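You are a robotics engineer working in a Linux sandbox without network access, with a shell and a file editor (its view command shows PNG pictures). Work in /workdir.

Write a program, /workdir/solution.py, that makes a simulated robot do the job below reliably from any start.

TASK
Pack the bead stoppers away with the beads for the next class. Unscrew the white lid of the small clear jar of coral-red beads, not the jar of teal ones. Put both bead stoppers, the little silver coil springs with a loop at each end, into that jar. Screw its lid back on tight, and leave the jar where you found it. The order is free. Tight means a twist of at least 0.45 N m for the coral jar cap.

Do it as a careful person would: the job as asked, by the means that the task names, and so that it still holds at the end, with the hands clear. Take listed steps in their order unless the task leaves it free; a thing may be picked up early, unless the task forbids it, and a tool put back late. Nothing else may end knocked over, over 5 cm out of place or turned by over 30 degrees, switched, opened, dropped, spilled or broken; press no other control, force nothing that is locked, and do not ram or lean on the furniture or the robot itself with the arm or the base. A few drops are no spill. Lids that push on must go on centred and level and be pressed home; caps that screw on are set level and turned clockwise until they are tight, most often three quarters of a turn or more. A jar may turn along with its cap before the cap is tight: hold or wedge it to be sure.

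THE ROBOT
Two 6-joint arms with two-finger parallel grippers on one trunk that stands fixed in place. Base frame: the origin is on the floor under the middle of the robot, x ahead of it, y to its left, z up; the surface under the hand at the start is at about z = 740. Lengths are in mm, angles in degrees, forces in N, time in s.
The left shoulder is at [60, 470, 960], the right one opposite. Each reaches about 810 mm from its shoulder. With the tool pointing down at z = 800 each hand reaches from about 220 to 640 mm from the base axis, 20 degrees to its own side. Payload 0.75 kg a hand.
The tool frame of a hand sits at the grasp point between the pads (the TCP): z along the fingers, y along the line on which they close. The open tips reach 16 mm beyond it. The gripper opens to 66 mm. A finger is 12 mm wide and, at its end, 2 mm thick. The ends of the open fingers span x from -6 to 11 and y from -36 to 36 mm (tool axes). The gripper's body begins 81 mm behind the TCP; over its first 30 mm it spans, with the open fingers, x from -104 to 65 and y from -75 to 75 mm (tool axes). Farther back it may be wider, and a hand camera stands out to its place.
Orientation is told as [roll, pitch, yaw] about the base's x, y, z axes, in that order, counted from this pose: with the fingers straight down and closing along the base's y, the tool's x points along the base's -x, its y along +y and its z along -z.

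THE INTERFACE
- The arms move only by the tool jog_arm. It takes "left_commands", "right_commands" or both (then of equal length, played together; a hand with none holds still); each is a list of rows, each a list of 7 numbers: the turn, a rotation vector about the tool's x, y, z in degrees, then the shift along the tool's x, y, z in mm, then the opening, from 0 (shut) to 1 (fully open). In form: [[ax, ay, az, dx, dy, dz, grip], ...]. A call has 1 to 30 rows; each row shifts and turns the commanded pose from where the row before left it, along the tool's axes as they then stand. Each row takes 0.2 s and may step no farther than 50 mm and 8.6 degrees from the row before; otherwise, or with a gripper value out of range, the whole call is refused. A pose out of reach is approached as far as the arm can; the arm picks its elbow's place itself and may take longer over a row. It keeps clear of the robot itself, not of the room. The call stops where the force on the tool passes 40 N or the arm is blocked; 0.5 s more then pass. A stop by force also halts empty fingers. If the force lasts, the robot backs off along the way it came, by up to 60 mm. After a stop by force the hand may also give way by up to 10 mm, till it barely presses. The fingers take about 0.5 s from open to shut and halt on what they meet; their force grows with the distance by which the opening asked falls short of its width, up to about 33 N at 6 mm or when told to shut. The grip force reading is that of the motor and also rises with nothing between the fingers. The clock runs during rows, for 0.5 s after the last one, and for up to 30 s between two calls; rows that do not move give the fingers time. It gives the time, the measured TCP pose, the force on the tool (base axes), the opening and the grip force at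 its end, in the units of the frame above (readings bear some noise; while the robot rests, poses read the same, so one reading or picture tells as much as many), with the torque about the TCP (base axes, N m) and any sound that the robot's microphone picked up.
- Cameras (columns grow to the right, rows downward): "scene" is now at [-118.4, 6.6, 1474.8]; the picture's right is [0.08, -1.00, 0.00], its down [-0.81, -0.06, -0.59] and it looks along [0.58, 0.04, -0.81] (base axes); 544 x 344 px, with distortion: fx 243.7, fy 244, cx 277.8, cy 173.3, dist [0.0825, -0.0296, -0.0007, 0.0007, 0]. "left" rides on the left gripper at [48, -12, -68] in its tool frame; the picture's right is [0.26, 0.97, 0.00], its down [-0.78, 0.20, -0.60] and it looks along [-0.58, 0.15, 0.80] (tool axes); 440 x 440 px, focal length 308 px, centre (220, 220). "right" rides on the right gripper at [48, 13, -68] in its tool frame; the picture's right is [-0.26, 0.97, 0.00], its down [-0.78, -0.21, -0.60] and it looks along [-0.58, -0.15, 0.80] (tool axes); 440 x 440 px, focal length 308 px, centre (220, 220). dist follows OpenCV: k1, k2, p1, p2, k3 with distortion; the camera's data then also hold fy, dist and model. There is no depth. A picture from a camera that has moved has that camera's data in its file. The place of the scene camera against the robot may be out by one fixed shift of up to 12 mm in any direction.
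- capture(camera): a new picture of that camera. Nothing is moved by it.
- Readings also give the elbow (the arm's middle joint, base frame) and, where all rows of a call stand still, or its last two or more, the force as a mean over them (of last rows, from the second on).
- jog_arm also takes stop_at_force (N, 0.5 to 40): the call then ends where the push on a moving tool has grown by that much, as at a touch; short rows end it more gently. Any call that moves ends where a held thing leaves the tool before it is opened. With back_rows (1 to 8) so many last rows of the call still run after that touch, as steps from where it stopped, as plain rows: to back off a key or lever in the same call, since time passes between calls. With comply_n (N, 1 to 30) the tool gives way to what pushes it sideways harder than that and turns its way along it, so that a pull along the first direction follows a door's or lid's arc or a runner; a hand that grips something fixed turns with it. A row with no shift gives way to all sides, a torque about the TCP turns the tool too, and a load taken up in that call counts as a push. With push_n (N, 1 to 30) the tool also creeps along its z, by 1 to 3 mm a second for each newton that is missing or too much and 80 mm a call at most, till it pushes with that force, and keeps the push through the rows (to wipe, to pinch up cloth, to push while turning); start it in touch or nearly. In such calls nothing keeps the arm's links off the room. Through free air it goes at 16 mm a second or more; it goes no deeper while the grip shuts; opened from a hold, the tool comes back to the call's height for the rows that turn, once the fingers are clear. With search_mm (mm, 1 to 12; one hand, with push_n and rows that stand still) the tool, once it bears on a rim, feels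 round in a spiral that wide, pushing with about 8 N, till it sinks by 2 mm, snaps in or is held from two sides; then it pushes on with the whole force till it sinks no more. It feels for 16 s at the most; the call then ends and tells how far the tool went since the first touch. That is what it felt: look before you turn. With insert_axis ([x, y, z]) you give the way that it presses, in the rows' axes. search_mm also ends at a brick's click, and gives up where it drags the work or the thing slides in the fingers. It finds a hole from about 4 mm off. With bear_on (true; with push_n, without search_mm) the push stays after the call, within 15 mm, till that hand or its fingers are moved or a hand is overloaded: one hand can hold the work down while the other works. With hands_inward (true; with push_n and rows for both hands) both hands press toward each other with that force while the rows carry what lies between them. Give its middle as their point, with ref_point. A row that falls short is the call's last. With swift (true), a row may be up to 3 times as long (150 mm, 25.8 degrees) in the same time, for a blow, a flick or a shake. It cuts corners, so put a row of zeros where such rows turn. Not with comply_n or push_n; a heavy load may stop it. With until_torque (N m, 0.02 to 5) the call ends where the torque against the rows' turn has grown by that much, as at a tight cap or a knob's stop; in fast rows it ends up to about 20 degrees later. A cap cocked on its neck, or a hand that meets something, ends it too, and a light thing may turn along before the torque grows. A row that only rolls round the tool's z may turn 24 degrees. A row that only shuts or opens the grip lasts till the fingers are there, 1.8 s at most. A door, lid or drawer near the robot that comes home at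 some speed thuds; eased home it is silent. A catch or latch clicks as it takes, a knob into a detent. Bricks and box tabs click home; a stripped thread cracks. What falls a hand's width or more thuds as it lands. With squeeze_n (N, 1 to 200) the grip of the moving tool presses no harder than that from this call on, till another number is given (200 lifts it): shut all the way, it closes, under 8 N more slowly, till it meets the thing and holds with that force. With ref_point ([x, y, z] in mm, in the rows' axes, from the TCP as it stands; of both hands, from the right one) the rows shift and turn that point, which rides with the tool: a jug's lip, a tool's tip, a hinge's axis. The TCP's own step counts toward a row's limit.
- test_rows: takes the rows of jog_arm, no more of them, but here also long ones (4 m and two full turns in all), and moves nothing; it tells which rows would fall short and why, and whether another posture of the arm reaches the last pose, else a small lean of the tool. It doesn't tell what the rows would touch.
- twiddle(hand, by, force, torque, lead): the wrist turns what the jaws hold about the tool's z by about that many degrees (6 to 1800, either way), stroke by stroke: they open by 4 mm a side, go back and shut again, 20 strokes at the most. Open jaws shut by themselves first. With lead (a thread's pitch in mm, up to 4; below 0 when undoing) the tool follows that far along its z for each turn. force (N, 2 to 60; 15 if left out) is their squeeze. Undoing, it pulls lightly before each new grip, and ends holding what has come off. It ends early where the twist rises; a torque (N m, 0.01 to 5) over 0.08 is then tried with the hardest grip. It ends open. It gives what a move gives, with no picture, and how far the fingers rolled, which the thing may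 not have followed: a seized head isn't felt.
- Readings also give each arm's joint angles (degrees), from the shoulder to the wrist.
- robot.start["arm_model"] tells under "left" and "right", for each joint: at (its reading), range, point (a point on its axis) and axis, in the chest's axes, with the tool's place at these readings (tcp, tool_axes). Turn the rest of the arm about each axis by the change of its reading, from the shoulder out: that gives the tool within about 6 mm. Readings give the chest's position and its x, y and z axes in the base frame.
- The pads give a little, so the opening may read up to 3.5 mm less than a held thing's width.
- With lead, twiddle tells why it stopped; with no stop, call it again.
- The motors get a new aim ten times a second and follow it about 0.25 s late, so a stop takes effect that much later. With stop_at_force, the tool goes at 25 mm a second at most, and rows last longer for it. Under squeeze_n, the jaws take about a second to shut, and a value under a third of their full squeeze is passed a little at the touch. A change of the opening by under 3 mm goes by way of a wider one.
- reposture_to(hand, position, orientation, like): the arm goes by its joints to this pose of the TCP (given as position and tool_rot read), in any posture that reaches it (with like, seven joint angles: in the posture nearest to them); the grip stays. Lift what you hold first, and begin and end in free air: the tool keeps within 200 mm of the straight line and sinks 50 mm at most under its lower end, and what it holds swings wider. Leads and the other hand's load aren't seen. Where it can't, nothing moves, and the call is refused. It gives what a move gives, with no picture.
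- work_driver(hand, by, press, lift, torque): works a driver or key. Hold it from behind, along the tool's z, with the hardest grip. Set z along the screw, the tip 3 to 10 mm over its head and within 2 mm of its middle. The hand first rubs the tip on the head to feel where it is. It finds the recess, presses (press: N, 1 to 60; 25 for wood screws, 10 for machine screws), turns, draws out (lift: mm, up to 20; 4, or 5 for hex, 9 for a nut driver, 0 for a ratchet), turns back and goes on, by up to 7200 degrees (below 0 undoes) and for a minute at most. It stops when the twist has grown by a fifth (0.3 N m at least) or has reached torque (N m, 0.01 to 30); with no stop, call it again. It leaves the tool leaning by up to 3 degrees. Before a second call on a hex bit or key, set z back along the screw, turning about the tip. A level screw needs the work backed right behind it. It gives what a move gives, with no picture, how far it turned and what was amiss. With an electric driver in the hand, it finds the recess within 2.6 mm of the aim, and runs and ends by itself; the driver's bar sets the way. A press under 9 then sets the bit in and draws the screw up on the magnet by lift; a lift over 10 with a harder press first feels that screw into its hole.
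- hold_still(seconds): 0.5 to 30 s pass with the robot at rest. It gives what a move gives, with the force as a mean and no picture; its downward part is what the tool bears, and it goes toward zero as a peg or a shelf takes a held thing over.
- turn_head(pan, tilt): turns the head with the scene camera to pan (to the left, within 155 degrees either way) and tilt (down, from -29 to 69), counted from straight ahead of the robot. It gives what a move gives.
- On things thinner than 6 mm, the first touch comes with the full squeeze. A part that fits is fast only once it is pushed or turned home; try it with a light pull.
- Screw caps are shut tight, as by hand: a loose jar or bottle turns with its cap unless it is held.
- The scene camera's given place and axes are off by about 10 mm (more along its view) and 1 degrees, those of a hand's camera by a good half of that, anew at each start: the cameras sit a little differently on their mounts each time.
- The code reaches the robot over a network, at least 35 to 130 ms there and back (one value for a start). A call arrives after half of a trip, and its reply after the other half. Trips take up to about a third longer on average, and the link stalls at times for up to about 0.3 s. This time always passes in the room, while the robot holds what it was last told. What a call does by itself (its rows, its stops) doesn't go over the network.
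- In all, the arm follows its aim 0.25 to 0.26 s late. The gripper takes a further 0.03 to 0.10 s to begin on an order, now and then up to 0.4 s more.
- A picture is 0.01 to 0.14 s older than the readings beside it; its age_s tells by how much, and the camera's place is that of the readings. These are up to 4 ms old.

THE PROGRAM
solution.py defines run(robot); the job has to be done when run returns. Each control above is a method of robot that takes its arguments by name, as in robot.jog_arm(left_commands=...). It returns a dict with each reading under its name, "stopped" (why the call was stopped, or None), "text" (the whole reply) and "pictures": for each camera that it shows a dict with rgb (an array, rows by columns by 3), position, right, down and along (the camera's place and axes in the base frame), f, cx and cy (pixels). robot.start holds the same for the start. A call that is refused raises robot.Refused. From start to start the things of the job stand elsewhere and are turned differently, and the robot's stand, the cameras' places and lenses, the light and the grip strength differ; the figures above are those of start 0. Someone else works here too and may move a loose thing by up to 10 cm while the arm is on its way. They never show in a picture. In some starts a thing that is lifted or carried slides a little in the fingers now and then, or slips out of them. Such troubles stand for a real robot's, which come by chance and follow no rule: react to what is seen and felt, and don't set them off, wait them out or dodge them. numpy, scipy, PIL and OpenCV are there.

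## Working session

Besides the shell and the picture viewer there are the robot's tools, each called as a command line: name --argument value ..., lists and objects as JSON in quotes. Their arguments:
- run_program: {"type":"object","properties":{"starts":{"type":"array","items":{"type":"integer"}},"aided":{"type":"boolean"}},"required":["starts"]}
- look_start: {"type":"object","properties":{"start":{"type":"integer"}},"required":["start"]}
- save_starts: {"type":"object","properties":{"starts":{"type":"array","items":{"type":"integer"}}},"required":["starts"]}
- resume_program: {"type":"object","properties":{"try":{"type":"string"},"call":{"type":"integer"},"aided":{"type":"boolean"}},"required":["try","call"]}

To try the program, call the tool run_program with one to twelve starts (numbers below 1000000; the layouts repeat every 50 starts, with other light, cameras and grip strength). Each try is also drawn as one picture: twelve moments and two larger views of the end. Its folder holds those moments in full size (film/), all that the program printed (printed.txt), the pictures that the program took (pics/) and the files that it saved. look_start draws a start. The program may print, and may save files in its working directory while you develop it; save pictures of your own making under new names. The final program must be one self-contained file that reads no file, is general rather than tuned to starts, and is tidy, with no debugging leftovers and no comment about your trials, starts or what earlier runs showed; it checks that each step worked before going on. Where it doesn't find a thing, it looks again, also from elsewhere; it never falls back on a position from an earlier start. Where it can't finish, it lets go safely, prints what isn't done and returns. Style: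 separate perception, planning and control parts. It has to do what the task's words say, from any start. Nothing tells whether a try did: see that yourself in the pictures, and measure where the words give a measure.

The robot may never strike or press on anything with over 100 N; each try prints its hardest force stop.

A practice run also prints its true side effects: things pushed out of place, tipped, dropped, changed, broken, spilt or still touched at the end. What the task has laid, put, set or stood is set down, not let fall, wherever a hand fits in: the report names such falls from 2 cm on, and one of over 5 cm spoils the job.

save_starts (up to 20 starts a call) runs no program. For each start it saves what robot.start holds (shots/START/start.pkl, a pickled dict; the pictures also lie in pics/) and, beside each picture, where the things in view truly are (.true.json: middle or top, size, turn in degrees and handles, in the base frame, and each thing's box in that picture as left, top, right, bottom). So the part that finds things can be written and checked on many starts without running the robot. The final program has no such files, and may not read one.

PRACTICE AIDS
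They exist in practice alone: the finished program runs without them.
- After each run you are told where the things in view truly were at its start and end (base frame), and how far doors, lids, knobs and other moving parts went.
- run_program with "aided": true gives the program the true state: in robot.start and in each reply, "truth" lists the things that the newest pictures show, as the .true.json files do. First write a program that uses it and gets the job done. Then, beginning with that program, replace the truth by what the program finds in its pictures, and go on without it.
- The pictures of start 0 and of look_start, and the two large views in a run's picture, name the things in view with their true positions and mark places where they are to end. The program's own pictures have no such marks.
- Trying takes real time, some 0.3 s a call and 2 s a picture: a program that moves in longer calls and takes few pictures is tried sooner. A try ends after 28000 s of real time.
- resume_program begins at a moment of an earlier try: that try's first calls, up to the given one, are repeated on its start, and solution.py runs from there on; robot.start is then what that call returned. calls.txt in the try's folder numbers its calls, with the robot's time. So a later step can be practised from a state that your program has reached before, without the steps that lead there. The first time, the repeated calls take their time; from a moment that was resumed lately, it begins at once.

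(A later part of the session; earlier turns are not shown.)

```bash
cd /workdir; cat src/50_task.py
```

```text
# ---------------------------------------------------------------------------------------------------------------------
# The job
# ---------------------------------------------------------------------------------------------------------------------

STOPPER_COUNT = 2
LID_Z_GUESS = TABLE_Z + 130.0
THREAD_PITCH = 3.5
TIGHT_READING = 0.68                    # N m: 0.45 on the lid, the wrist's friction and a margin


class LostSight(Failure):
    """A thing is not where it was last seen."""


class Mark:
    """The middle of the closed lid as an arm finds it in one posture, with the hand's lean there."""

    def __init__(self, arm, centre):
        self.arm, self.centre, self.lean = arm, centre, arm.lean

    def recall(self, drift=0.0):
        self.arm.lean = self.lean
        return self.centre + drift


class Job:
    def __init__(self, robot):
        self.rig = Rig(robot)
        self.left, self.right = Arm(self.rig, "left"), Arm(self.rig, "right")
        self.front = self.side = self.mouth = self.top = None       # marks for the four postures at the jar
        self.home = None                                            # where the right hand first found the lid
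        self.drift = np.zeros(3)                                    # how far the jar has moved since it was marked
        self.packed, self.lid_state = 0, "untouched"
        self.hints = []

    # --- Finding the jar ---------------------------------------------------------------------------------------------

    def see_lid(self, arm, guess, spread):
        for _ in range(2):
            lid = find_lid(arm.look(), guess, spread)
            if lid is not None:
                return lid
            spread += 10
        raise LostSight(f"the {arm.side} camera doesn't find the lid")

    def jar_guesses(self):
        """Places where the lid may be: from the head's camera first, then from a sweep of the left hand."""
        def within_reach(view):
            places = [place + UP * BEADS_UNDER_LID for place, _ in coral_patches(view, LID_Z_GUESS - BEADS_UNDER_LID)]
            return [place for place in places if np.linalg.norm(place - self.left.kinematics.shoulder) < 850 and
                    np.linalg.norm(place - self.right.kinematics.shoulder) < 700]

        yield from within_reach(self.rig.scene_view())
        for pan in (-20, 10):
            self.rig.call("turn_head", pan=pan, tilt=55)
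            yield from within_reach(self.rig.scene_view())
        for point in plan_survey(self.left.kinematics, np.array([400.0, -100.0, LID_Z_GUESS]), (680, 520), 200):
            self.left.swing(plan_view(self.left.kinematics, self.left.mount, point, 300))
            yield from within_reach(self.left.look())

    def find_jar(self):
        """Find the white lid over the coral beads with the left camera."""
        left = self.left
        for guess in self.jar_guesses():
            pose = plan_view(left.kinematics, left.mount, guess - UP * 20, 230)
            if pose is None:
                continue
            self.park_right(guess)
            left.swing(pose)
            view = left.look()
            beads = locate_beads(view, guess - UP * BEADS_UNDER_LID, 150)
            lid = beads is not None and find_lid(view, Lid(beads + UP * BEADS_UNDER_LID), 35)
            if lid:
                return left.level_by(lid)
        raise Failure("the jar of coral beads wasn't found")

    def park_right(self, jar):
        """Swing the right hand about its shoulder to the right of the jar, out of the left hand's way."""
        right = self.right
        offset = (jar - right.kinematics.shoulder)[:2]
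        goal = bearing(offset) - np.degrees(250 / np.linalg.norm(offset))
        swing = min(goal - bearing(right.pose.p - right.kinematics.shoulder), 0.0)
        right.swing_joints(right.joints + [swing * right.kinematics.axes[0][2], 0, 0, 0, 0, 0])

    def mark_mouth(self, lid):
        """While the lid is on and easy to see, note where the jar is for the postures that will fill it."""
        left = self.left
        self.front_pose = plan_view(left.kinematics, left.mount, lid.centre - UP * 30, 200)
        left.swing(self.front_pose)
        left.settle(self.front_pose, 3)
        view = left.look()
        lid = find_lid(view, lid, 25)
        beads = lid and locate_beads(view, lid.centre - UP * BEADS_UNDER_LID, 30)
        if beads is None:
            raise LostSight("the left camera doesn't find the jar")
        self.front = Mark(left, beads + UP * BEADS_UNDER_LID)
        self.release_axes = plan_release_axes(left.kinematics, lid.centre)
        lid = left.level_by(lid)
        for height in (42, 30):
            left.settle(Pose.placing(COIL_IN_HAND, lid.centre + UP * height, self.release_axes), 3)
            lid = left.level_by(self.see_lid(left, lid, 10))
        self.mouth, self.drift = Mark(left, lid.centre), np.zeros(3)
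        left.move(self.front_pose)
        return lid

    def check_open_jar(self):
        """See from the front where the open jar stands now; gives how much metal shows in it."""
        left = self.left
        expected = self.front.recall(self.drift) - UP * BEADS_UNDER_LID
        for _ in range(3):
            pose = self.front_pose.shifted(self.drift)
            left.swing(pose)
            left.settle(pose, 2.5)
            view = left.look()
            beads = locate_beads(view, expected, 130)
            if beads is not None:
                surprise = np.linalg.norm(beads - expected)
                self.drift, expected = self.drift + beads - expected, beads
                if surprise < 8:
                    return metal_area(view, beads)
        raise Failure("the open jar is no longer in sight")

    # --- Holding the jar and the lid ---------------------------------------------------------------------------------

    def go_beside_jar(self, lid):
        """Bring the left hand level with the jar, short of it; gives the lid as seen from there."""
        left = self.left
        grip = plan_jar_grip(left.kinematics, lid.centre)
        left.swing(grip.advanced(-115).shifted(UP * 25))
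        left.settle(grip.advanced(-65), 4)
        return left.level_by(self.see_lid(left, lid, 25))

    def hold_closed_jar(self, lid):
        left = self.left
        for back, within in ((24, 2.0), (0, 1.5)):
            left.settle(plan_jar_grip(left.kinematics, lid.centre).advanced(-back), within, step=12)
            lid = left.level_by(self.see_lid(left, lid, 7))
        self.side = Mark(left, lid.centre)
        self.close_on_jar(lid.centre)
        self.seat = self.see_lid(left, lid, 5).seen_from(left.pose)
        self.side = Mark(left, left.pose.outward(self.seat.centre))

    def hold_open_jar(self):
        left = self.left
        centre = self.side.recall(self.drift)
        grip = plan_jar_grip(left.kinematics, centre)
        left.swing(grip.advanced(-115).shifted(UP * 25))
        for back, within in ((65, 4.0), (24, 1.5)):
            left.settle(grip.advanced(-back), within)
        self.close_on_jar(centre)
        self.seat = Lid(left.pose.inward(centre) * [1, 0, 1] + self.seat.centre * [0, 1, 0], self.seat.axis)

    def close_on_jar(self, centre):
        left = self.left
        grip = plan_jar_grip(left.kinematics, centre)
        left.settle(grip, 1.3, step=8)
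        if np.linalg.norm(left.pose.p - grip.p) > 5:
            raise Failure("the left hand doesn't get round the jar")
        left.set_grip(0)
        if abs(left.opening - 2 * JAR_RADIUS) > 7:
            raise LostSight("the left hand missed the jar")

    def let_go_of_jar(self):
        left = self.left
        held = left.pose
        left.set_grip(FULL_OPENING)
        left.move(held.advanced(-65), step=12)
        left.move(held.advanced(-115).shifted(UP * 50))

    def grip_lid(self, lid, roll):
        """Take the lid from above, with the wrist at that roll."""
        right = self.right
        if np.linalg.norm(right.pose.p - lid.centre) > 60:
            right.swing(Pose(lid.centre + UP * 70, facing(right.kinematics, lid.centre, 90)))
            lid = right.level_by(self.see_lid(right, lid, 28))
        right.roll(roll - right.joints[5], pace=20)
        for back, within in ((24, 2.0), (0, 1.2)):
            if back == 0:
                lid = self.see_lid(right, lid, 10)
            right.settle(plan_lid_grip(right.pose, lid).advanced(-back), within, step=10)
        lid = self.see_lid(right, lid, 6)
        right.settle(plan_lid_grip(right.pose, lid), 1.2)
        right.set_grip(0)
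        if abs(right.opening - 2 * LID_RADIUS) > 5:
            raise LostSight("the right hand missed the lid")
        self.top = Mark(right, lid.centre)
        self.home = lid.centre if self.home is None else self.home
        return lid

    def let_go_of_lid(self, height):
        self.right.set_grip(FULL_OPENING)
        self.right.move(self.right.pose.advanced(-height), step=8)

    def shift_jar(self, shift):
        """Set the closed jar, which the right hand holds by its lid, down a little to one side."""
        right = self.right
        start = right.pose
        right.settle(start.shifted(UP * 5), 2, step=3)
        right.settle(start.shifted(UP * 5 + shift), 1.5, step=5)
        right.move(start.shifted(shift - UP * 2), step=2, pressing=True)
        self.top.centre = self.top.centre + shift

    # --- Opening -----------------------------------------------------------------------------------------------------

    def open_jar(self):
        for attempts_left in (2, 1, 0):
            try:
                self.take_hold()
                break
            except LostSight:
                self.let_go()
                if not attempts_left:
                    raise
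        self.unscrew()
        self.right.move(self.right.pose.shifted(UP * 22), step=10)
        self.lid_lifted = self.right.pose
        self.park_right(self.top.centre)
        self.let_go_of_jar()

    def take_hold(self):
        """Get the jar into the left hand and its lid into the right one."""
        left = self.left
        self.home = None
        lid = self.go_beside_jar(self.find_jar())
        shift = plan_jar_shift(left.kinematics, lid.centre, left.lean)
        left.move(left.pose.advanced(-50).shifted(UP * 25))
        if shift.any():
            self.grip_lid(lid, 0)
            self.shift_jar(shift)
            self.let_go_of_lid(60)
            self.park_right(lid.centre)
        lid = self.mark_mouth(Lid(lid.centre + shift))
        self.hold_closed_jar(self.go_beside_jar(lid))
        self.grip_lid(Lid(self.side.centre), ROLL_RANGE)

    def lid_over_seat(self, height):
        """Where the left camera sees the lid, and how far it lies from that height over its place when closed."""
        seat = self.seat.carried_by(self.left.pose)
        goal = Lid(seat.centre + seat.axis * height, seat.axis)
        return goal, find_lid(self.left.look(), goal, 9, tilt_spread=3)

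    def unscrew(self):
        right = self.right
        self.lid_state = "loose"
        for _ in range(3):
            right.roll(-ROLL_RANGE - right.joints[5], THREAD_PITCH)
            turned = right.pose
            right.move(turned.advanced(-11), step=3)
            goal, lid = self.lid_over_seat(13)
            if lid and lid.centre[2] > goal.centre[2] - 6 and right.opening > 50:
                self.lid_state = "off"
                return
            right.move(turned, step=3, pressing=True)
            self.let_go_of_lid(20)
            self.grip_lid(Lid(self.top.centre), ROLL_RANGE)
        raise Failure("the lid doesn't come off")

    # --- The stoppers ------------------------------------------------------------------------------------------------

    def note_stoppers(self, view, centre, half_width, least_score):
        """Add what may be stoppers on the table to the hints, and give them."""
        jar = self.front.centre if self.front else np.full(3, np.inf)
        found = [stopper for stopper in find_stoppers(view, centre, half_width, least_score)
                 if np.linalg.norm((stopper.centre - jar)[:2]) > 35]
        for stopper in found:
            if all(np.linalg.norm(stopper.centre - hint) > 25 for hint in self.hints):
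                self.hints.append(stopper.centre)
        return found

    def stoppers_in_sight(self):
        """Look at the hinted places, then over the table, and give each stopper that shows."""
        left = self.left
        middle = np.r_[(self.front.centre + outward(left.kinematics, self.front.centre) * -200)[:2], TABLE_Z + COIL_RADIUS]
        survey = plan_survey(left.kinematics, middle, (530, 680, 380), 230)
        for _ in range(25):
            if not self.hints and not survey:
                return
            point = self.hints.pop(0) if self.hints else survey.pop(0)
            pose = plan_view(left.kinematics, left.mount, point, 270)
            if pose is None:
                continue
            left.swing(pose)
            known = list(self.hints)
            for stopper in self.note_stoppers(left.look(), point, 150, 0.065):
                self.hints = [hint for hint in self.hints if np.linalg.norm(hint - stopper.centre) > 25]
                yield stopper

    def pick_stopper(self, stopper):
        """Pinch the stopper by its coil and lift it; gives its outline in the tool frame, or None."""
        left = self.left
        like = facing(left.kinematics, stopper.centre, 90)
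        for height, within, spread in ((60, 4.0, 25), (26, 2.0, 10), (14, 1.5, 6), (None, None, None)):
            pose = plan_pick(left.kinematics, stopper, like) if stopper else None
            if pose is None:
                self.rise()
                return None
            like = pose.R
            if height is None:
                break
            if height > 50:
                left.swing(pose.shifted(UP * height))
            else:
                left.set_grip(25) if height > 20 else None
            left.settle(pose.shifted(UP * height), within, step=12)
            stopper = track_stopper(left.look(), stopper, spread)
        left.settle(pose.shifted(UP * 14), 1.3, step=8)
        left.move(pose.shifted(-UP * 4), step=4, pressing=True)
        left.set_grip(0)
        load = Pose(np.r_[left.pose.p[:2], pose.p[2]], left.pose.R).inward(stopper_points(stopper))
        load[:, 1] -= load[:24, 1].mean()
        if not self.holds_stopper():
            left.set_grip(25)
        self.rise()
        return load if self.holds_stopper() else None

    def holds_stopper(self):
        return self.left.grip == 0 and 4.5 < self.left.opening < 18

    def rise(self):
        left = self.left
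        if left.pose.p[2] < TABLE_Z + 50:
            left.move(left.pose.shifted(UP * 25), step=8)
        left.move(Pose([*left.pose.p[:2], max(left.pose.p[2], LID_Z_GUESS + 45)], left.pose.R))
        if not self.holds_stopper():
            left.set_grip(FULL_OPENING)

    def drop_in_jar(self, load):
        """Lower the stopper into the jar's mouth and let it go; tells whether it was still in the fingers there."""
        left = self.left
        self.check_open_jar()
        opening = max(left.opening + 7, 16.0 if self.release_axes[2, 2] < -0.7 else 22.0)
        pose = plan_release(self.mouth.recall(self.drift) + UP * RIM_OVER_LID, self.release_axes, load, opening)
        for height, within, step in ((30, 3.0, 25), (16, 1.5, 8), (0, 2.5, 5)):
            if not self.holds_stopper():
                break
            left.settle(pose.shifted(UP * height), within, step, tries=4 if height == 0 else 6)
        held = self.holds_stopper()
        if held:
            left.set_grip(opening)
        if left.pose.p[2] < pose.p[2] + 35:
            left.move(Pose([*left.pose.p[:2], pose.p[2] + 35], left.pose.R), step=8)
        left.set_grip(FULL_OPENING)
        return held

    def pack_stoppers(self):
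        metal = self.check_open_jar()
        for _ in range(4 * STOPPER_COUNT):
            if self.packed == STOPPER_COUNT:
                return
            for stopper in self.stoppers_in_sight():
                load = self.pick_stopper(stopper)
                if load is not None:
                    break
            else:
                return
            self.drop_in_jar(load)
            before, metal = metal, self.check_open_jar()
            self.packed += metal > before + 25

    # --- Closing -----------------------------------------------------------------------------------------------------

    def close_jar(self):
        self.hold_open_jar()
        self.seat_lid()
        for _ in range(4):
            if self.screw_down():
                break
            self.let_go_of_lid(20)
            self.grip_lid(Lid(self.top.recall(self.drift) + UP * 2), -ROLL_RANGE)
        else:
            raise Failure("the lid's thread doesn't take")
        self.tighten()

    def seat_lid(self):
        """Bring the lid back, line it up by the left camera and set it on the neck."""
        right = self.right
        self.top.recall()
        over = self.lid_lifted.shifted(self.drift)
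        right.swing_joints(right.kinematics.inverse(right.as_read(over), right.joints))
        right.settle(over.shifted(-UP * 14), 2, step=8)
        for height in (18, 11, 11, 11):
            goal, lid = self.lid_over_seat(height)
            if lid is None:
                raise Failure("the left camera doesn't find the lid over the jar")
            if np.linalg.norm((lid.centre - goal.centre)[:2]) < 0.9 and angle_between(lid.axis, goal.axis) < 1.5 and height < 15:
                break
            in_hand = Lid(LID_IN_HAND, right.pose.R.T @ lid.axis)
            target = Lid(right.pose.outward(LID_IN_HAND) + goal.centre + UP * (11 - height) - lid.centre, goal.axis)
            right.settle(plan_lid_grip(right.pose, target, in_hand), 0.9, step=5)
        right.move(right.pose.shifted(goal.centre - lid.centre - UP * 11), step=2, pressing=True)
        self.lid_state = "loose"

    def screw_down(self):
        """Turn the lid clockwise; tells whether it came to a stop within the wrist's range."""
        right = self.right
        fast = min(225, ROLL_RANGE - 25 - right.joints[5])
        if right.roll(fast, THREAD_PITCH, until_torque=0.35):
            return True
        return bool(right.roll(ROLL_RANGE - 15 - right.joints[5], THREAD_PITCH, pace=3, until_torque=0.25))

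    def tighten(self):
        right = self.right
        peak = 0.0
        for _ in range(22):
            right.roll(0.7)
            peak = max(peak, right.read("ft_torque")[2])
            if peak > TIGHT_READING:
                break
        goal, lid = self.lid_over_seat(0)
        if peak > TIGHT_READING - 0.1:
            self.lid_state = "tight"

    def put_jar_home(self):
        self.let_go_of_lid(25)
        self.let_go_of_jar()
        lid = self.see_lid(self.right, Lid(self.top.recall(self.drift)), 12)
        if np.linalg.norm((self.home - lid.centre)[:2]) > 5:
            self.right.roll(-self.right.joints[5], pace=20)
            lid = self.grip_lid(lid, 0)
            self.shift_jar((self.home - lid.centre) * [1, 1, 0])
            self.let_go_of_lid(25)

    # --- The whole ---------------------------------------------------------------------------------------------------

    def let_go(self):
        """Take both hands away from the jar."""
        if self.right.pose.p[2] < LID_Z_GUESS + 50:
            self.let_go_of_lid(60)
        if self.left.pose.p[2] < LID_Z_GUESS and self.left.pose.R[2, 2] > -0.4:
            self.let_go_of_jar()

    def run(self):
        left = self.left
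        for arm in (left, self.right):
            arm.calibrate_camera()
        self.note_stoppers(left.look(), np.array([400.0, 100.0, TABLE_Z + COIL_RADIUS]), 220, 0.055)
        self.open_jar()
        self.pack_stoppers()
        self.close_jar()
        self.put_jar_home()
        self.let_go()


def run(robot):
    job = Job(robot)
    try:
        job.run()
    except (Failure, robot.Refused) as trouble:
        print("Stopped:", trouble)
    print(f"{job.packed} of {STOPPER_COUNT} stoppers are in the jar; the lid is {job.lid_state}.")
```

```bash
cd /workdir; for s in 2 8; do echo == $s; ls runs/011_start$s; cat runs/011_start$s/printed.txt; cut -c1-330 runs/011_start$s/trace.txt; done
```

```text
== 2
calls.pkl
calls.txt
film
film.png
pics
printed.txt
solution.py
trace.txt
views.pkl
1 of 2 stoppers are in the jar; the lid is tight.
0 note_stoppers st[383.  155.  744.7] h285 s0.14 st[450.   94.  744.7] h60 s0.13 op 65.9/66.0  
7 park_right  op 65.9/66.0  
10 find_jar lid[ 396.9 -104.3  871.5] ax[0. 0.] s0.98 op 65.9/66.0  
   l settle<4 n1 miss[ 0.7  2.4 -2.7] q[ 48.3 106.7] 
19 see_lid lid[410.3 -94.8 878.1] ax[-0.7 -1.8] s0.99 op 65.9/66.0  
19 go_beside_jar lid[410.8 -93.4 879.3] ax[-0. -0.] s0.99 op 65.9/66.0  
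   l settle<3 n3 miss[-0.1 -0.7 -0.6] q[38.7 56.9] 
   l settle<3 n1 miss[-1.   1.1  0.4] q[42.6 58.2] 
34 see_lid lid[ 400.3 -106.   876.9] ax[ 0.2 -0.4] s0.93 op 65.9/66.0  
   l settle<3 n1 miss[-0.9  0.7 -1.3] q[43.2 58.9] 
36 see_lid lid[ 400.6 -106.4  876.9] ax[ 0.1 -0.1] s0.93 op 65.9/66.0  
39 mark_mouth lid[ 400.7 -106.5  876.9] ax[ 0. -0.] s0.93 op 65.9/66.0  
   l settle<4 n1 miss[-1.2  0.9  2.5] q[ 46.6 106.5] 
46 see_lid lid[411.7 -95.7 879.1] ax[-0.8 -1. ] s0.99 op 65.9/66.0  
46 go_beside_jar lid[412.1 -95.1 879.4] ax[-0. -0.] s0.99 op 65.9/66.0  
   l settle<2.0 n2 miss[-0.5 -0.5 -0.4] q[50.6 96.3] 
50 see_lid lid[411.  -96.6 879.9] ax[ 0.2 -0. ] s0.97 op 65.9/66.0  
   l settle<1.5 n2 miss[ 0.  -0.3 -0.9] q[53.4 89.3] 
54 see_lid lid[410.  -97.6 880.1] ax[0.1 0.3] s0.93 op 65.9/66.0  
   l settle<1.3 n1 miss[0.4 0.3 0.8] q[53.4 89.3] 
57 close_on_jar  op 52.2/66.0  
57 see_lid lid[410.2 -97.4 880.2] ax[ 0.  -0.2] s0.89 op 52.2/66.0  
57 hold_closed_jar  op 52.2/66.0  ead jar[403, -105, 836]y-90t0 jar cap[402, -105, 869]y-90t0 stopper[462, 120, 745]y61t0
62 see_lid lid[ 397.9 -104.   869.5] ax[ 2.3 -1.9] s1.00 op 52.2/66.0  
   r settle<2.0 n2 miss[0.3 0.9 1.2] q[32.2 73. ] 
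70 see_lid lid[ 400.9 -108.3  870.3] ax[1.  0.7] s0.98 op 52.2/66.0  
   r settle<1.2 n4 miss[0.3 0.5 0.2] q[34.2 74.3] 
76 see_lid lid[ 401.6 -108.6  871.2] ax[0.6 0.2] s0.99 op 52.2/66.0  
   r settle<1.2 n0 miss[-0.3  0.8 -0.7] q[34.2 74.3] 
79 grip_lid lid[ 401.6 -108.6  871.2] ax[0.6 0.2] s0.99 op 52.2/59.1  
79 take_hold  op 52.2/59.1  
91 lid_over_seat lid[410.1 -97.9 893.4] ax[-0.  -0.3] s0.00 lid[411.4 -99.  894.7] ax[1.3 1.9] s0.87 op 52.2/59.0  ead jar[403, -105, 836]y-89t0 jar cap[403, -106, 884]y-128t3
91 unscrew  op 52.2/59.0  
96 park_right  op 52.0/59.0  
102 let_go_of_jar  op 66.1/59.0  
102 open_jar  op 66.1/59.0  
   l settle<2.5 n0 miss[-0.9  0.1  2. ] q[38.6 56.5] 
107 check_open_jar 0.0 op 66.1/59.0 drift[ 1.9 -1.5  0. ] ead jar[403, -105, 836]y-90t0 jar cap[534, -315, 903]y-157t2
110 note_stoppers st[458.  110.  744.7] h60 s0.17 st[393.  173.  744.7] h270 s0.13 op 66.1/59.0  
   l settle<4.0 n0 miss[-1.8 -0.  -1.6] q[44.9 67.9] 
   track st[462.3 114.8 751.6] h63 s0.24 [ 9.9  3.1 62.7]
   l settle<2.0 n1 miss[-1.   0.2 -0.5] q[47.5 68.3] 
   track st[462.7 114.7 749.3] h63 s0.19 [ 3.   1.6 39.1]
   l settle<1.5 n5 miss[ 0.7 -0.3  0.1] q[49.  68.3] 
   track st[463.  114.8 750.3] h60 s0.14 [ 2.7 -0.6 24.4]
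   l settle<1.3 n2 miss[ 0.7  0.  -0.6] q[48.8 68.6] 
138 pick_stopper mid[ 2.7 -0.  11.3] op 8.2/59.0  ead jar[403, -105, 836]y-90t0 jar cap[534, -316, 904]y-157t2 stopper[402, 183, 745]y-84t0 stopper[465, 121, 892]y60t0
   l settle<2.5 n4 miss[ 0.   0.3 -1.5] q[39.6 55.4] 
148 check_open_jar 25.7 op 8.2/59.0 drift[ 2.3 -1.9  0. ] ead jar[403, -105, 836]y-90t0 jar cap[535, -316, 905]y-157t2 stopper[382, -50, 920]y120t20
   l settle<3.0 n1 miss[ 1.7 -0.7  2.3] q[44.1 56.1] 
   l settle<1.5 n1 miss[ 0.2 -0.3 -0.2] q[44.8 57.9] 
   l settle<2.5 n1 miss[ 0.3 -0.1  0.4] q[45.7 59.1] 
159 drop_in_jar True op 66.0/59.0  
   l settle<2.5 n0 miss[ 0.4 -0.4  1.1] q[39.5 55.1] 
161 check_open_jar 114.7 op 66.0/59.0 drift[ 2.4 -1.9  0. ] ead jar[403, -105, 836]y-90t0 jar cap[535, -315, 905]y-157t2 stopper[398, -97, 839]y-61t140
164 note_stoppers st[394.  173.  744.7] h270 s0.11 op 66.0/59.0  
   l settle<4.0 n0 miss[-2.7  0.1  1. ] q[29.1 96.8] 
   track st[395.3 181.2 758.3] h276 s0.16 [10.6  3.9 58.7]
   l settle<2.0 n1 miss[ 1.  -0.5  0.6] q[31.2 98.1] 
   track st[395.9 182.5 757.1] h276 s0.12 [ 4.7 -0.1 39. ]
   l settle<1.5 n1 miss[-0.1  1.   1. ] q[32.5 98.8] 
   track None None
180 pick_stopper  op 65.3/59.0  ead jar[403, -105, 836]y-90t0 jar cap[535, -315, 905]y-157t2 stopper[402, 183, 745]y-84t0
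184 note_stoppers  op 65.3/59.0  
187 note_stoppers  op 65.3/59.0  
191 note_stoppers  op 65.3/59.0  
195 note_stoppers  op 65.3/59.0  
201 note_stoppers  op 65.3/59.0  
204 note_stoppers  op 65.3/59.0  
210 note_stoppers  op 65.3/59.0  
216 note_stoppers  op 65.3/59.0  
222 note_stoppers  op 65.3/59.0  
222 pack_stoppers  op 65.3/59.0  
   l settle<4.0 n1 miss[ 0.3  2.7 -1.6] q[ 46.2 106.7] 
   l settle<1.5 n3 miss[-0.1 -1.2 -0.7] q[51.1 95. ] 
   l settle<1.3 n2 miss[-0.2 -0.4  1.2] q[53.6 88.4] 
240 close_on_jar  op 52.0/59.0  
240 hold_open_jar  op 52.0/59.0  
   r settle<2 n1 miss[1.  0.3 0.7] q[33.3 71.4] 
245 lid_over_seat lid[412.1 -99.7 898.2] ax[-0.1 -0.4] s0.00 lid[419.7 -98.  902.5] ax[2.6 2.4] s0.86 op 52.0/56.1  ead jar[404, -105, 836]y-90t0 jar cap[412, -106, 892]y-148t4 stopper[399, -98, 838]y-65t141
   r settle<0.9 n2 miss[-0.3 -0.1  0.1] q[30.  79.4] 
249 lid_over_seat lid[412.1 -99.8 891.2] ax[-0.1 -0.4] s0.00 lid[411.5 -99.8 892. ] ax[-0.  -0.5] s0.78 op 52.0/56.1  ead jar[404, -105, 836]y-90t0 jar cap[404, -107, 882]y-148t1 stopper[399, -98, 838]y-65t141
251 seat_lid  op 52.0/56.1  
   !! right 264.4 stopped in row 12 (right hand): the torque grew by the amount asked; the commanded pose is now the measured one F[-0.8, -0.2, 2.8] T[-0.11, -0.06, -0.1] q[44.7 30.8 80.2  3.2 66.6 93.1]
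264 screw_down True op 52.0/56.1  
   twist 0.02 93.1
   twist 0.16 93.2
   twist 0.4 93.2
   twist 0.52 93.4
   twist 0.6 93.5
   twist 0.63 94.2
   twist 0.67 94.9
   twist 0.69 95.7
271 lid_over_seat lid[ 408.1 -102.3  882. ] ax[-1.9 -1.1] s0.00 lid[ 407.6 -102.1  881.5] ax[-1.4 -2.9] s0.82 op 52.0/56.1  ead jar[401, -108, 837]y-90t3 jar cap[400, -110, 871]y-46t3 stopper[397, -100, 839]y-68t140
271 tighten  op 52.0/56.1  
271 close_jar  op 52.0/56.1  
274 let_go_of_lid  op 52.0/66.0  
280 let_go_of_jar  op 66.2/66.0  
280 see_lid lid[ 401.7 -110.4  869.3] ax[-0.5 -0. ] s1.00 op 66.2/66.0  
280 put_jar_home  op 66.2/66.0  
285 let_go_of_lid  op 66.2/66.0  
285 let_go  op 66.2/66.0  
== 8
calls.pkl
calls.txt
film
film.png
pics
printed.txt
solution.py
trace.txt
views.pkl
Stopped: the left camera doesn't find the lid over the jar
2 of 2 stoppers are in the jar; the lid is off.
0 note_stoppers st[532.  140.  744.7] h240 s0.13 st[373.   17.  744.7] h225 s0.11 op 66.0/66.0  
6 park_right  op 66.0/66.0  
10 find_jar lid[ 458.4 -195.1  869. ] ax[0. 0.] s0.99 op 66.0/66.0  
   l settle<4 n1 miss[-2.1  1.6 -2.4] q[58.7 76. ] 
17 see_lid lid[ 452.7 -198.   869.1] ax[2.1 1.1] s1.00 op 66.0/66.0  
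17 go_beside_jar lid[ 451.4 -198.7  869. ] ax[0. 0.] s1.00 op 66.0/66.0  
23 see_lid lid[ 449.5 -199.9  869. ] ax[ 1.6 -1.2] s0.91 op 66.0/66.0  
   twist 0.04 -0.1
   r settle<2.0 n2 miss[-0.1 -0.7 -1.7] q[28.  80.8] 
28 see_lid lid[ 450.9 -201.4  869.7] ax[-0.9 -0.4] s0.98 op 66.0/66.0  
   r settle<1.2 n2 miss[0.1 0.9 0.3] q[28.7 83.9] 
33 see_lid lid[ 450.7 -201.3  869.5] ax[-1.1 -0.1] s0.99 op 66.0/66.0  
   r settle<1.2 n0 miss[0.4 0.7 0.5] q[28.7 83.9] 
34 grip_lid lid[ 450.7 -201.3  869.5] ax[-1.1 -0.1] s0.99 op 66.0/57.8  
   r settle<2 n2 miss[-1.  -0.5  0.6] q[28.2 83.7] 
   r settle<1.5 n2 miss[1.  0.3 0.8] q[28.4 83.2] 
42 shift_jar  op 66.0/57.8  
47 let_go_of_lid  op 66.0/65.9  
50 park_right  op 66.0/65.9  
   l settle<3 n0 miss[-0.5  0.3 -2.4] q[45.1 58.3] 
   l settle<3 n1 miss[ 0.   2.  -1.7] q[55.3 49.5] 
58 let_go  op 66.0/65.9  
63 park_right  op 66.0/65.9  
66 find_jar lid[ 451.5 -180.4  867.6] ax[-0.  0.] s0.94 op 66.0/65.9  
   l settle<4 n1 miss[-1.2  1.6 -1.9] q[56.7 81.1] 
73 see_lid lid[ 445.4 -182.9  868.1] ax[2.1 0.6] s0.99 op 66.0/65.9  
73 go_beside_jar lid[ 444.1 -183.3  868.6] ax[0. 0.] s0.99 op 66.0/65.9  
   l settle<3 n1 miss[-1.2 -0.8  1. ] q[44.4 59.1] 
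   l settle<3 n3 miss[1.5 0.1 2.3] q[54.9 50.4] 
88 let_go  op 66.0/65.9  
92 park_right  op 66.0/65.9  
94 find_jar lid[ 451.4 -180.1  867.6] ax[-0.  0.] s0.94 op 66.0/65.9  
   l settle<4 n1 miss[-1.4  1.9 -3.1] q[56.8 81.2] 
101 see_lid lid[ 445.1 -183.1  868.2] ax[2.1 0.8] s0.99 op 66.0/65.9  
101 go_beside_jar lid[ 443.8 -183.6  868.5] ax[0. 0.] s0.99 op 66.0/65.9  
   l settle<3 n1 miss[-0.5  0.5  1.4] q[44.2 59.6] 
   l settle<3 n4 miss[0.4 0.  1.4] q[54.8 50.6] 
119 see_lid lid[ 443.5 -185.4  868.6] ax[1.1 1. ] s0.77 op 66.0/65.9  
   l settle<3 n2 miss[ 1.4 -0.   0.9] q[56.2 50.4] 
123 see_lid lid[ 444.3 -184.6  868.6] ax[-0.3 -0.1] s0.96 op 66.0/65.9  
125 mark_mouth lid[ 444.2 -184.6  868.6] ax[-0. -0.] s0.96 op 66.0/65.9  
   l settle<4 n1 miss[-1.4  2.4 -2.7] q[56.5 81.5] 
131 see_lid lid[ 444.1 -183.3  868.5] ax[ 0.5 -0. ] s0.99 op 66.0/65.9  
131 go_beside_jar lid[ 443.8 -183.3  868.8] ax[ 0. -0.] s0.99 op 66.0/65.9  
   l settle<2.0 n1 miss[-0.1 -1.1 -0.4] q[63.2 66. ] 
134 see_lid lid[ 444.1 -184.3  868.6] ax[0.1 0.1] s0.97 op 66.0/65.9  
   l settle<1.5 n3 miss[ 0.3 -0.4  1. ] q[68.4 54.9] 
139 see_lid lid[ 444.  -184.5  868.8] ax[ 0.  -0.1] s0.89 op 66.0/65.9  
   l settle<1.3 n0 miss[ 0.4 -0.3  0.6] q[68.4 54.9] 
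142 close_on_jar  op 52.7/65.9  
142 see_lid lid[ 445.  -183.8  869. ] ax[-0.2  0.2] s0.94 op 52.7/65.9  
142 hold_closed_jar  op 52.7/65.9  ead jar[444, -184, 836]y-90t0 jar cap[444, -184, 870]y-90t0
145 see_lid lid[ 445.4 -185.8  870. ] ax[ 0.3 -0. ] s0.92 op 52.7/65.9  
   r settle<2.0 n2 miss[ 1.1 -1.2 -0.6] q[28.7 79.1] 
152 see_lid lid[ 443.9 -186.7  870.3] ax[-0.4  0.3] s0.93 op 52.7/65.9  
   r settle<1.2 n2 miss[ 0.2 -0.4 -0.4] q[29.9 81.9] 
156 see_lid lid[ 444.  -186.6  870.3] ax[-0.3  0.7] s0.98 op 52.7/65.9  
   r settle<1.2 n0 miss[ 0.2 -0.6 -0.4] q[29.9 81.9] 
158 grip_lid lid[ 444.  -186.6  870.3] ax[-0.3  0.7] s0.98 op 52.7/57.7  
158 take_hold  op 52.7/57.7  
170 lid_over_seat lid[ 445.3 -183.2  882.3] ax[-0.1  0.3] s0.00 lid[ 445.9 -185.2  885.3] ax[0.9 1.1] s0.86 op 52.0/57.7  ead jar[445, -186, 836]y-86t1 jar cap[445, -186, 886]y-125t2
170 unscrew  op 52.0/57.7  
175 park_right  op 52.1/57.7  
181 let_go_of_jar  op 66.1/57.7  
181 open_jar  op 66.1/57.7  
   l settle<2.5 n1 miss[ 0.6 -0.6 -2. ] q[44.7 59.2] 
186 check_open_jar 224.9 op 66.1/57.7 drift[ 2.9 -0.9  0. ] ead jar[445, -186, 836]y-85t0 jar cap[536, -414, 909]y-155t1
190 note_stoppers st[554.  129.  744.7] h240 s0.16 op 66.1/57.7  
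   l settle<4.0 n0 miss[-1.4 -0.2  0.8] q[57.1 44.1] 
   track st[543.1 121.2 750.3] h240 s0.22 [ -8.4 -12.1  65.4]
   l settle<2.0 n1 miss[-0.7 -1.  -0.1] q[58.2 47.6] 
   track st[539.2 120.4 749.2] h240 s0.17 [ 1.7 -6.6 37.7]
   l settle<1.5 n3 miss[-0.3 -0.4 -0. ] q[58.5 49.6] 
   track st[538.2 120.6 749.2] h240 s0.14 [ 3.  -2.8 25. ]
   l settle<1.3 n4 miss[ 1.  -0.4 -0.3] q[60.8 44.9] 
219 pick_stopper mid[ 3.2 -0.  11.4] op 14.2/57.3  ead jar[445, -186, 836]y-85t0 jar cap[536, -414, 911]y-155t1 stopper[534, 114, 905]y-126t4
   l settle<2.5 n0 miss[-0.7  0.   0.9] q[44.8 58.7] 
223 check_open_jar 232.0 op 14.2/57.3 drift[ 2.9 -1.2  0. ] ead jar[445, -186, 836]y-85t0 jar cap[536, -414, 911]y-155t1 stopper[402, -121, 903]y-64t34
   l settle<3.0 n3 miss[-0.8 -1.3  1.9] q[56.  48.8] 
   l settle<1.5 n1 miss[-0.1 -1.3  0.5] q[57.4 48.9] 
   l settle<2.5 n1 miss[ 0.6  1.  -0.4] q[58.4 50.2] 
236 drop_in_jar True op 65.6/57.3  
   l settle<2.5 n0 miss[-0.3 -0.9  1.8] q[45.  58.1] 
238 check_open_jar 323.0 op 65.6/57.3 drift[ 2.6 -1.   0. ] ead jar[445, -186, 836]y-85t0 jar cap[536, -414, 911]y-155t1 stopper[442, -193, 839]y-71t63
242 note_stoppers st[385.   20.  744.7] h210 s0.10 op 65.6/57.3  
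   l settle<4.0 n1 miss[-0.1 -0.  -0.1] q[51.2 55.7] 
   track st[372.3   9.4 749. ] h219 s0.25 [18.7 -2.9 66.9]
   l settle<2.0 n1 miss[ 0.2  1.6 -1. ] q[53.9 56.4] 
   track st[369.4   7.  751.2] h219 s0.19 [ 7.6 -1.3 34. ]
   l settle<1.5 n5 miss[-0.5 -1.1  0.8] q[54.9 56. ] 
   track st[368.2   7.  751.2] h219 s0.17 [ 2.4  1.2 26.1]
   l settle<1.3 n4 miss[ 0.3 -0.3  1. ] q[54.6 56.6] 
275 pick_stopper mid[ 2.6  0.  11.3] op 8.0/57.2  ead jar[445, -186, 836]y-85t0 jar cap[536, -414, 912]y-154t1 stopper[372, 1, 896]y-146t1
   l settle<2.5 n0 miss[ 0.5 -0.5  0.9] q[45.1 58. ] 
279 check_open_jar 276.8 op 8.0/57.2 drift[ 2.7 -1.2  0. ] ead jar[445, -186, 836]y-85t0 jar cap[536, -413, 912]y-154t1 stopper[399, -123, 897]y118t46 stopper[442, -193, 839]y-71t62
   l settle<3.0 n1 miss[-0.7  0.8  0.5] q[55.7 49.3] 
   l settle<1.5 n2 miss[-0.2  0.6 -1. ] q[57.1 49.8] 
   l settle<2.5 n1 miss[ 0.4 -0.2 -1.5] q[58.8 49.6] 
291 drop_in_jar True op 65.7/57.2  
   l settle<2.5 n3 miss[ 0.7 -0.8 -0. ] q[45.3 57.9] 
298 check_open_jar 401.4 op 65.7/57.2 drift[ 2.7 -1.3  0. ] ead jar[445, -186, 836]y-85t0 jar cap[536, -413, 912]y-154t0 stopper[458, -187, 843]y95t80 stopper[443, -193, 838]y-70t61
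298 pack_stoppers  op 65.7/57.2  
   l settle<4.0 n1 miss[-0.2 -0.4  2.2] q[56.5 80.1] 
   l settle<1.5 n3 miss[ 0.5  0.  -1. ] q[63.8 64.7] 
   l settle<1.3 n1 miss[ 0.9 -0.4 -0.7] q[69.1 53.4] 
312 close_on_jar  op 52.1/57.2  
312 hold_open_jar  op 52.1/57.2  
   r settle<2 n1 miss[-0.6 -0.6  1.2] q[28.2 79.4] 
317 lid_over_seat lid[ 448.3 -185.   888.1] ax[-0.1 -0.1] s0.00 None op 52.1/57.2  ead jar[447, -186, 837]y-85t0 jar cap[447, -187, 897]y-124t1 stopper[461, -187, 844]y92t82 stopper[444, -192, 839]y-71t63
```

```bash
cd /workdir; cat dev/lib.py dev/vw.py; cut -c1-330 runs/011_start1/trace.txt
```

```text
import sys,pickle,json,time,glob
exec(''.join(open('/workdir/src/'+f).read() for f in ('10_head.py','20_perception.py','25_stoppers.py','30_planning.py')))
np.set_printoptions(suppress=True,linewidth=200,precision=1)
def load(run):
    V=[]
    for l in pickle.load(open(glob.glob(f'/workdir/runs/{run}/views.pkl')[0],'rb')):
        v=View(dict(rgb=l['rgb'],f=l['f'],cx=220,cy=220),Pose(*l['cam']),Pose(*l['tool']),l['opening']); v.l=l; V.append(v)
    return V
def true(v,name): return [t for t in (v.l['truth'] or []) if t['name']==name]
def circle(c,r,n=60):
    a=np.linspace(0,2*np.pi,n,endpoint=False); return c+r*np.c_[np.cos(a),np.sin(a),0*a]
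def pic(v,pts=(),sc=2,crop=None):
    im=cv2.resize(v.rgb.astype(np.uint8),None,fx=sc,fy=sc,interpolation=cv2.INTER_CUBIC)
    for P,col in zip(pts,[(0,160,0),(0,0,255),(255,0,255),(0,200,200)]*3):
        for u in np.atleast_2d(v.project(P)): cv2.circle(im,tuple(np.round((u+.5)*sc-.5).astype(int)),1,col,-1)
    return im if crop is None else im[int(crop[1]*sc):int(crop[3]*sc),int(crop[0]*sc):int(crop[2]*sc)]
def show(ims,cols):
    ims=list(ims)
    while len(ims)%cols: ims.append(0*ims[0])
    cv2.imwrite('/workdir/pics/m.png',np.vstack([np.hstack(ims[i:i+cols]) for i in range(0,len(ims),cols)])[...,::-1])
import sys,pickle,numpy as np,cv2
f=sys.argv[1]; cols=int(sys.argv[2]); sc=float(sys.argv[3]); L=pickle.load(open(f,'rb'))
idx=[int(a) for a in sys.argv[4:]] or range(len(L))
ims=[]
for i in idx:
    im=cv2.resize(L[i]['rgb'],None,fx=sc,fy=sc,interpolation=cv2.INTER_AREA if sc<1 else cv2.INTER_CUBIC).copy()
    cv2.putText(im,f"{i}{L[i]['side'][0]} {L[i]['time']:.0f}s",(2,12),0,0.45,(255,255,0),1); ims.append(im)
while len(ims)%cols: ims.append(0*ims[0])
cv2.imwrite('/workdir/pics/m.png',np.vstack([np.hstack(ims[i:i+cols]) for i in range(0,len(ims),cols)])[...,::-1])
print(len(L))
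0 note_stoppers st[448.   82.  744.7] h30 s0.19 st[376.  132.  744.7] h15 s0.17 op 65.8/66.1  
6 park_right  op 65.8/66.1  
10 find_jar lid[ 349.4 -198.7  864.6] ax[-0. -0.] s0.94 op 65.8/66.1  
   l settle<4 n2 miss[-0.1 -0.4  2.8] q[52.7 90. ] 
18 see_lid lid[ 352.6 -200.2  863.4] ax[-1.1 -1. ] s1.00 op 65.8/66.1  
18 go_beside_jar lid[ 353.2 -199.7  863.9] ax[-0. -0.] s1.00 op 65.8/66.1  
   l settle<3 n1 miss[ 0.1 -1.7  0.1] q[45.2 50.9] 
   l settle<3 n1 miss[-0.7  0.4 -1.2] q[53.  45.7] 
31 see_lid lid[ 354.4 -197.3  864.3] ax[-0.4 -0.5] s0.98 op 65.8/66.1  
   l settle<3 n1 miss[ 0.2 -1.   1.5] q[54.  45.9] 
33 see_lid lid[ 353.9 -197.3  864.2] ax[-0.2 -0.1] s0.97 op 65.8/66.1  
36 mark_mouth lid[ 353.7 -197.4  864.2] ax[-0. -0.] s0.97 op 65.8/66.1  
   l settle<4 n1 miss[-1.6 -1.1  1.5] q[52.7 89.8] 
42 see_lid lid[ 352.8 -199.9  863.5] ax[-0.1 -0.3] s1.00 op 65.8/66.1  
42 go_beside_jar lid[ 352.9 -199.8  863.8] ax[-0. -0.] s1.00 op 65.8/66.1  
   l settle<2.0 n2 miss[ 0.   0.5 -1.6] q[59.1 76.1] 
47 see_lid lid[ 353.2 -199.6  863.6] ax[ 0.  -0.1] s0.94 op 65.8/66.1  
   l settle<1.5 n1 miss[-1.  -0.3  0.4] q[62.9 67.2] 
49 see_lid lid[ 353.9 -199.6  863.7] ax[-0.2 -0. ] s0.94 op 65.8/66.1  
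   l settle<1.3 n1 miss[-0.4 -0.8  1. ] q[63.2 66.8] 
52 close_on_jar  op 52.4/66.1  
52 see_lid lid[ 353.8 -199.8  863.9] ax[0.1 0.1] s0.94 op 52.4/66.1  
52 hold_closed_jar  op 52.4/66.1  ead jar[350, -200, 836]y-90t0 jar cap[350, -200, 869]y-90t0 stopper[369, 124, 745]y14t0 stopper[443, 79, 745]y34t0
56 see_lid lid[ 352.5 -197.9  868.2] ax[-1.2 -1. ] s0.94 op 52.4/66.1  
   r settle<2.0 n3 miss[-0.5 -0.3 -1.9] q[ 13.3 104.3] 
64 see_lid lid[ 349.7 -198.8  868.5] ax[-0.1  1.2] s0.98 op 52.4/66.1  
   r settle<1.2 n3 miss[-0.   0.3 -0.2] q[ 15.5 105.7] 
70 see_lid lid[ 349.8 -198.1  868.8] ax[0.1 1.5] s0.95 op 52.4/66.1  
   r settle<1.2 n0 miss[-0.2 -0.5 -0.5] q[ 15.5 105.7] 
72 grip_lid lid[ 349.8 -198.1  868.8] ax[0.1 1.5] s0.95 op 52.4/58.9  
72 take_hold  op 52.4/58.9  
84 lid_over_seat lid[ 353.5 -199.9  876.9] ax[0.1 0.1] s0.00 lid[ 352.7 -200.8  878.4] ax[0.7 0.8] s0.88 op 52.2/58.9  ead jar[349, -200, 836]y-90t0 jar cap[349, -201, 884]y-124t1 stopper[369, 124, 745]y14t0 stopper[443, 79, 745]y34t0
84 unscrew  op 52.2/58.9  
90 park_right  op 52.2/58.9  
95 let_go_of_jar  op 66.0/58.9  
95 open_jar  op 66.0/58.9  
   l settle<2.5 n0 miss[ 1.4  1.5 -1. ] q[44.8 51.8] 
100 check_open_jar 77.6 op 66.0/58.9 drift[-0.3 -0.1  0. ] ead jar[350, -200, 836]y-90t0 jar cap[453, -418, 907]y-160t1 stopper[369, 124, 745]y14t0 stopper[443, 79, 745]y34t0
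103 note_stoppers st[436.   74.  744.7] h30 s0.19 op 66.0/58.9  
   l settle<4.0 n0 miss[ 0.2 -0.   2.1] q[48.4 60.5] 
   track st[441.5  77.2 750.1] h30 s0.27 [-3.5  0.5 68. ]
   l settle<2.0 n1 miss[-0.4  0.1  0.9] q[51.3 60.9] 
   track st[443.6  78.9 748. ] h30 s0.25 [-0.2  0.2 40.3]
   l settle<1.5 n1 miss[-0.2 -1.   0.7] q[53.  60.5] 
   track st[443.9  78.9 748.8] h33 s0.22 [ 1.7  0.7 25.2]
   l settle<1.3 n1 miss[ 1.  -0.5 -0.4] q[53.  60.6] 
125 pick_stopper mid[ 2.7  0.  11.3] op 14.2/58.9  ead jar[350, -200, 836]y-90t0 jar cap[453, -418, 908]y-160t1 stopper[369, 124, 745]y14t0 stopper[441, 80, 902]y36t1
   l settle<2.5 n1 miss[-0.2  0.  -1.9] q[45.1 51.4] 
132 check_open_jar 231.5 op 14.2/58.9 drift[-0.2 -0.5  0. ] ead jar[350, -200, 836]y-90t0 jar cap[452, -418, 908]y-160t1 stopper[369, 124, 745]y14t0 stopper[309, -136, 914]y-65t27
   l settle<3.0 n1 miss[-0.7  0.4  1.4] q[53.4 45.2] 
   l settle<1.5 n6 miss[-0.5  0.6 -0.4] q[54.2 46.7] 
   l settle<2.5 n1 miss[-0.   0.2  0.9] q[55.2 47.8] 
149 drop_in_jar True op 65.8/58.9  
   l settle<2.5 n0 miss[0.9 1.2 1.5] q[44.6 51.8] 
151 check_open_jar 294.6 op 65.8/58.9 drift[-0.5  0.1  0. ] ead jar[350, -200, 836]y-90t0 jar cap[452, -418, 908]y-160t1 stopper[369, 124, 745]y14t0 stopper[347, -205, 835]y-65t26
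154 note_stoppers st[362.  119.  744.7] h15 s0.15 op 65.8/58.9  
   l settle<4.0 n0 miss[ 1.2 -1.  -0.6] q[33.7 89. ] 
   track st[368.1 124.  747.4] h9 s0.26 [-3.8  4.4 68. ]
   l settle<2.0 n2 miss[-0.4 -0.1  0.6] q[36.5 90.6] 
   track st[369.2 125.  746.3] h9 s0.22 [ 1.1  1.1 39. ]
   l settle<1.5 n2 miss[-0.7  0.5 -1. ] q[38.4 90.5] 
   track st[369.6 125.  747.1] h12 s0.17 [ 1.6 -0.7 23.5]
   l settle<1.3 n2 miss[-0.1  0.  -0.8] q[38.3 90.3] 
179 pick_stopper mid[ 3.5  0.  11.3] op 14.4/58.9  ead jar[350, -200, 836]y-90t0 jar cap[452, -418, 908]y-159t1 stopper[372, 122, 903]y16t1 stopper[347, -205, 835]y-65t25
   l settle<2.5 n1 miss[-0.8 -1.  -1. ] q[44.9 51.6] 
184 check_open_jar 383.9 op 14.4/58.9 drift[-0.2 -0.1  0. ] ead jar[350, -200, 836]y-90t0 jar cap[452, -418, 909]y-159t1 stopper[308, -136, 914]y-64t27 stopper[347, -205, 835]y-65t25
   l settle<3.0 n3 miss[ 0.4  0.4 -2.9] q[53.7 45.5] 
   l settle<1.5 n1 miss[ 0.2 -0.6  1.4] q[54.3 46.3] 
   l settle<2.5 n1 miss[1.2 0.1 0.2] q[55.4 47.7] 
198 drop_in_jar True op 66.1/58.9  
   l settle<2.5 n0 miss[ 0.6 -1.   2.1] q[44.7 51.6] 
200 check_open_jar 506.8 op 66.1/58.9 drift[-0.  -0.1  0. ] ead jar[350, -200, 836]y-90t0 jar cap[452, -418, 909]y-159t1 stopper[355, -200, 839]y-55t48 stopper[347, -205, 834]y-65t24
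200 pack_stoppers  op 66.1/58.9  
   l settle<4.0 n1 miss[-0.1  0.5  0.5] q[52.9 89.3] 
   l settle<1.5 n1 miss[ 0.3  0.5 -1.4] q[59.1 75.9] 
   l settle<1.3 n1 miss[-0.3  0.3 -1.1] q[63.1 67. ] 
212 close_on_jar  op 52.2/58.9  
212 hold_open_jar  op 52.2/58.9  
   r settle<2 n1 miss[-0.6 -0.9  1. ] q[ 13.2 104.1] 
217 lid_over_seat lid[ 354.3 -200.   882.3] ax[ 0.5 -0.2] s0.00 lid[ 351.6 -201.   887. ] ax[0.7 0.9] s0.91 op 52.2/58.9  ead jar[350, -201, 836]y-90t0 jar cap[348, -201, 893]y-123t1 stopper[355, -201, 839]y-55t51 stopper[347, -205, 835]y-65t24
   r settle<0.9 n5 miss[0.2 0.3 0.4] q[ 14.2 105.2] 
225 lid_over_seat lid[ 354.5 -200.1  875.6] ax[ 0.5 -0.2] s0.00 lid[ 354.5 -199.7  876. ] ax[ 0.5 -0.3] s0.89 op 52.2/58.9  ead jar[350, -201, 837]y-90t0 jar cap[351, -200, 882]y-123t1 stopper[355, -201, 839]y-55t52 stopper[348, -205, 835]y-65t24
228 seat_lid  op 52.1/58.9  
   !! right 238.8 stopped in row 13 (right hand): the torque grew by the amount asked; the commanded pose is now the measured one F[-2.4, -3.0, 2.2] T[0.14, -0.05, -0.08] q[ 43.1  15.1 106.3  -0.6  57.1  93.3]
239 screw_down True op 52.1/58.8  
   twist -0.01 93.4
   twist 0.3 93.5
   twist 0.38 93.5
   twist 0.44 93.5
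   twist 0.57 93.6
   twist 0.7 94.3
243 lid_over_seat lid[ 353.8 -200.3  864.3] ax[ 0.2 -0.4] s0.00 lid[ 353.9 -201.3  864.1] ax[ 0.1 -0.9] s0.88 op 52.1/58.8  ead jar[350, -201, 836]y-90t1 jar cap[350, -202, 870]y-21t1 stopper[355, -202, 839]y-55t50 stopper[347, -205, 834]y-66t24
243 tighten  op 52.1/58.8  
243 close_jar  op 52.1/58.8  
247 let_go_of_lid  op 52.1/65.9  
253 let_go_of_jar  op 66.0/65.9  
253 see_lid lid[ 350.2 -200.   868.6] ax[-0.6  1.7] s0.96 op 66.0/65.9  
253 put_jar_home  op 66.0/65.9  
258 let_go_of_lid  op 66.0/65.9  
258 let_go  op 66.0/65.9  
```

```bash
cd /workdir; python3 dev/vw.py runs/011_start2/views.pkl 7 0.6
```

```text
38
```

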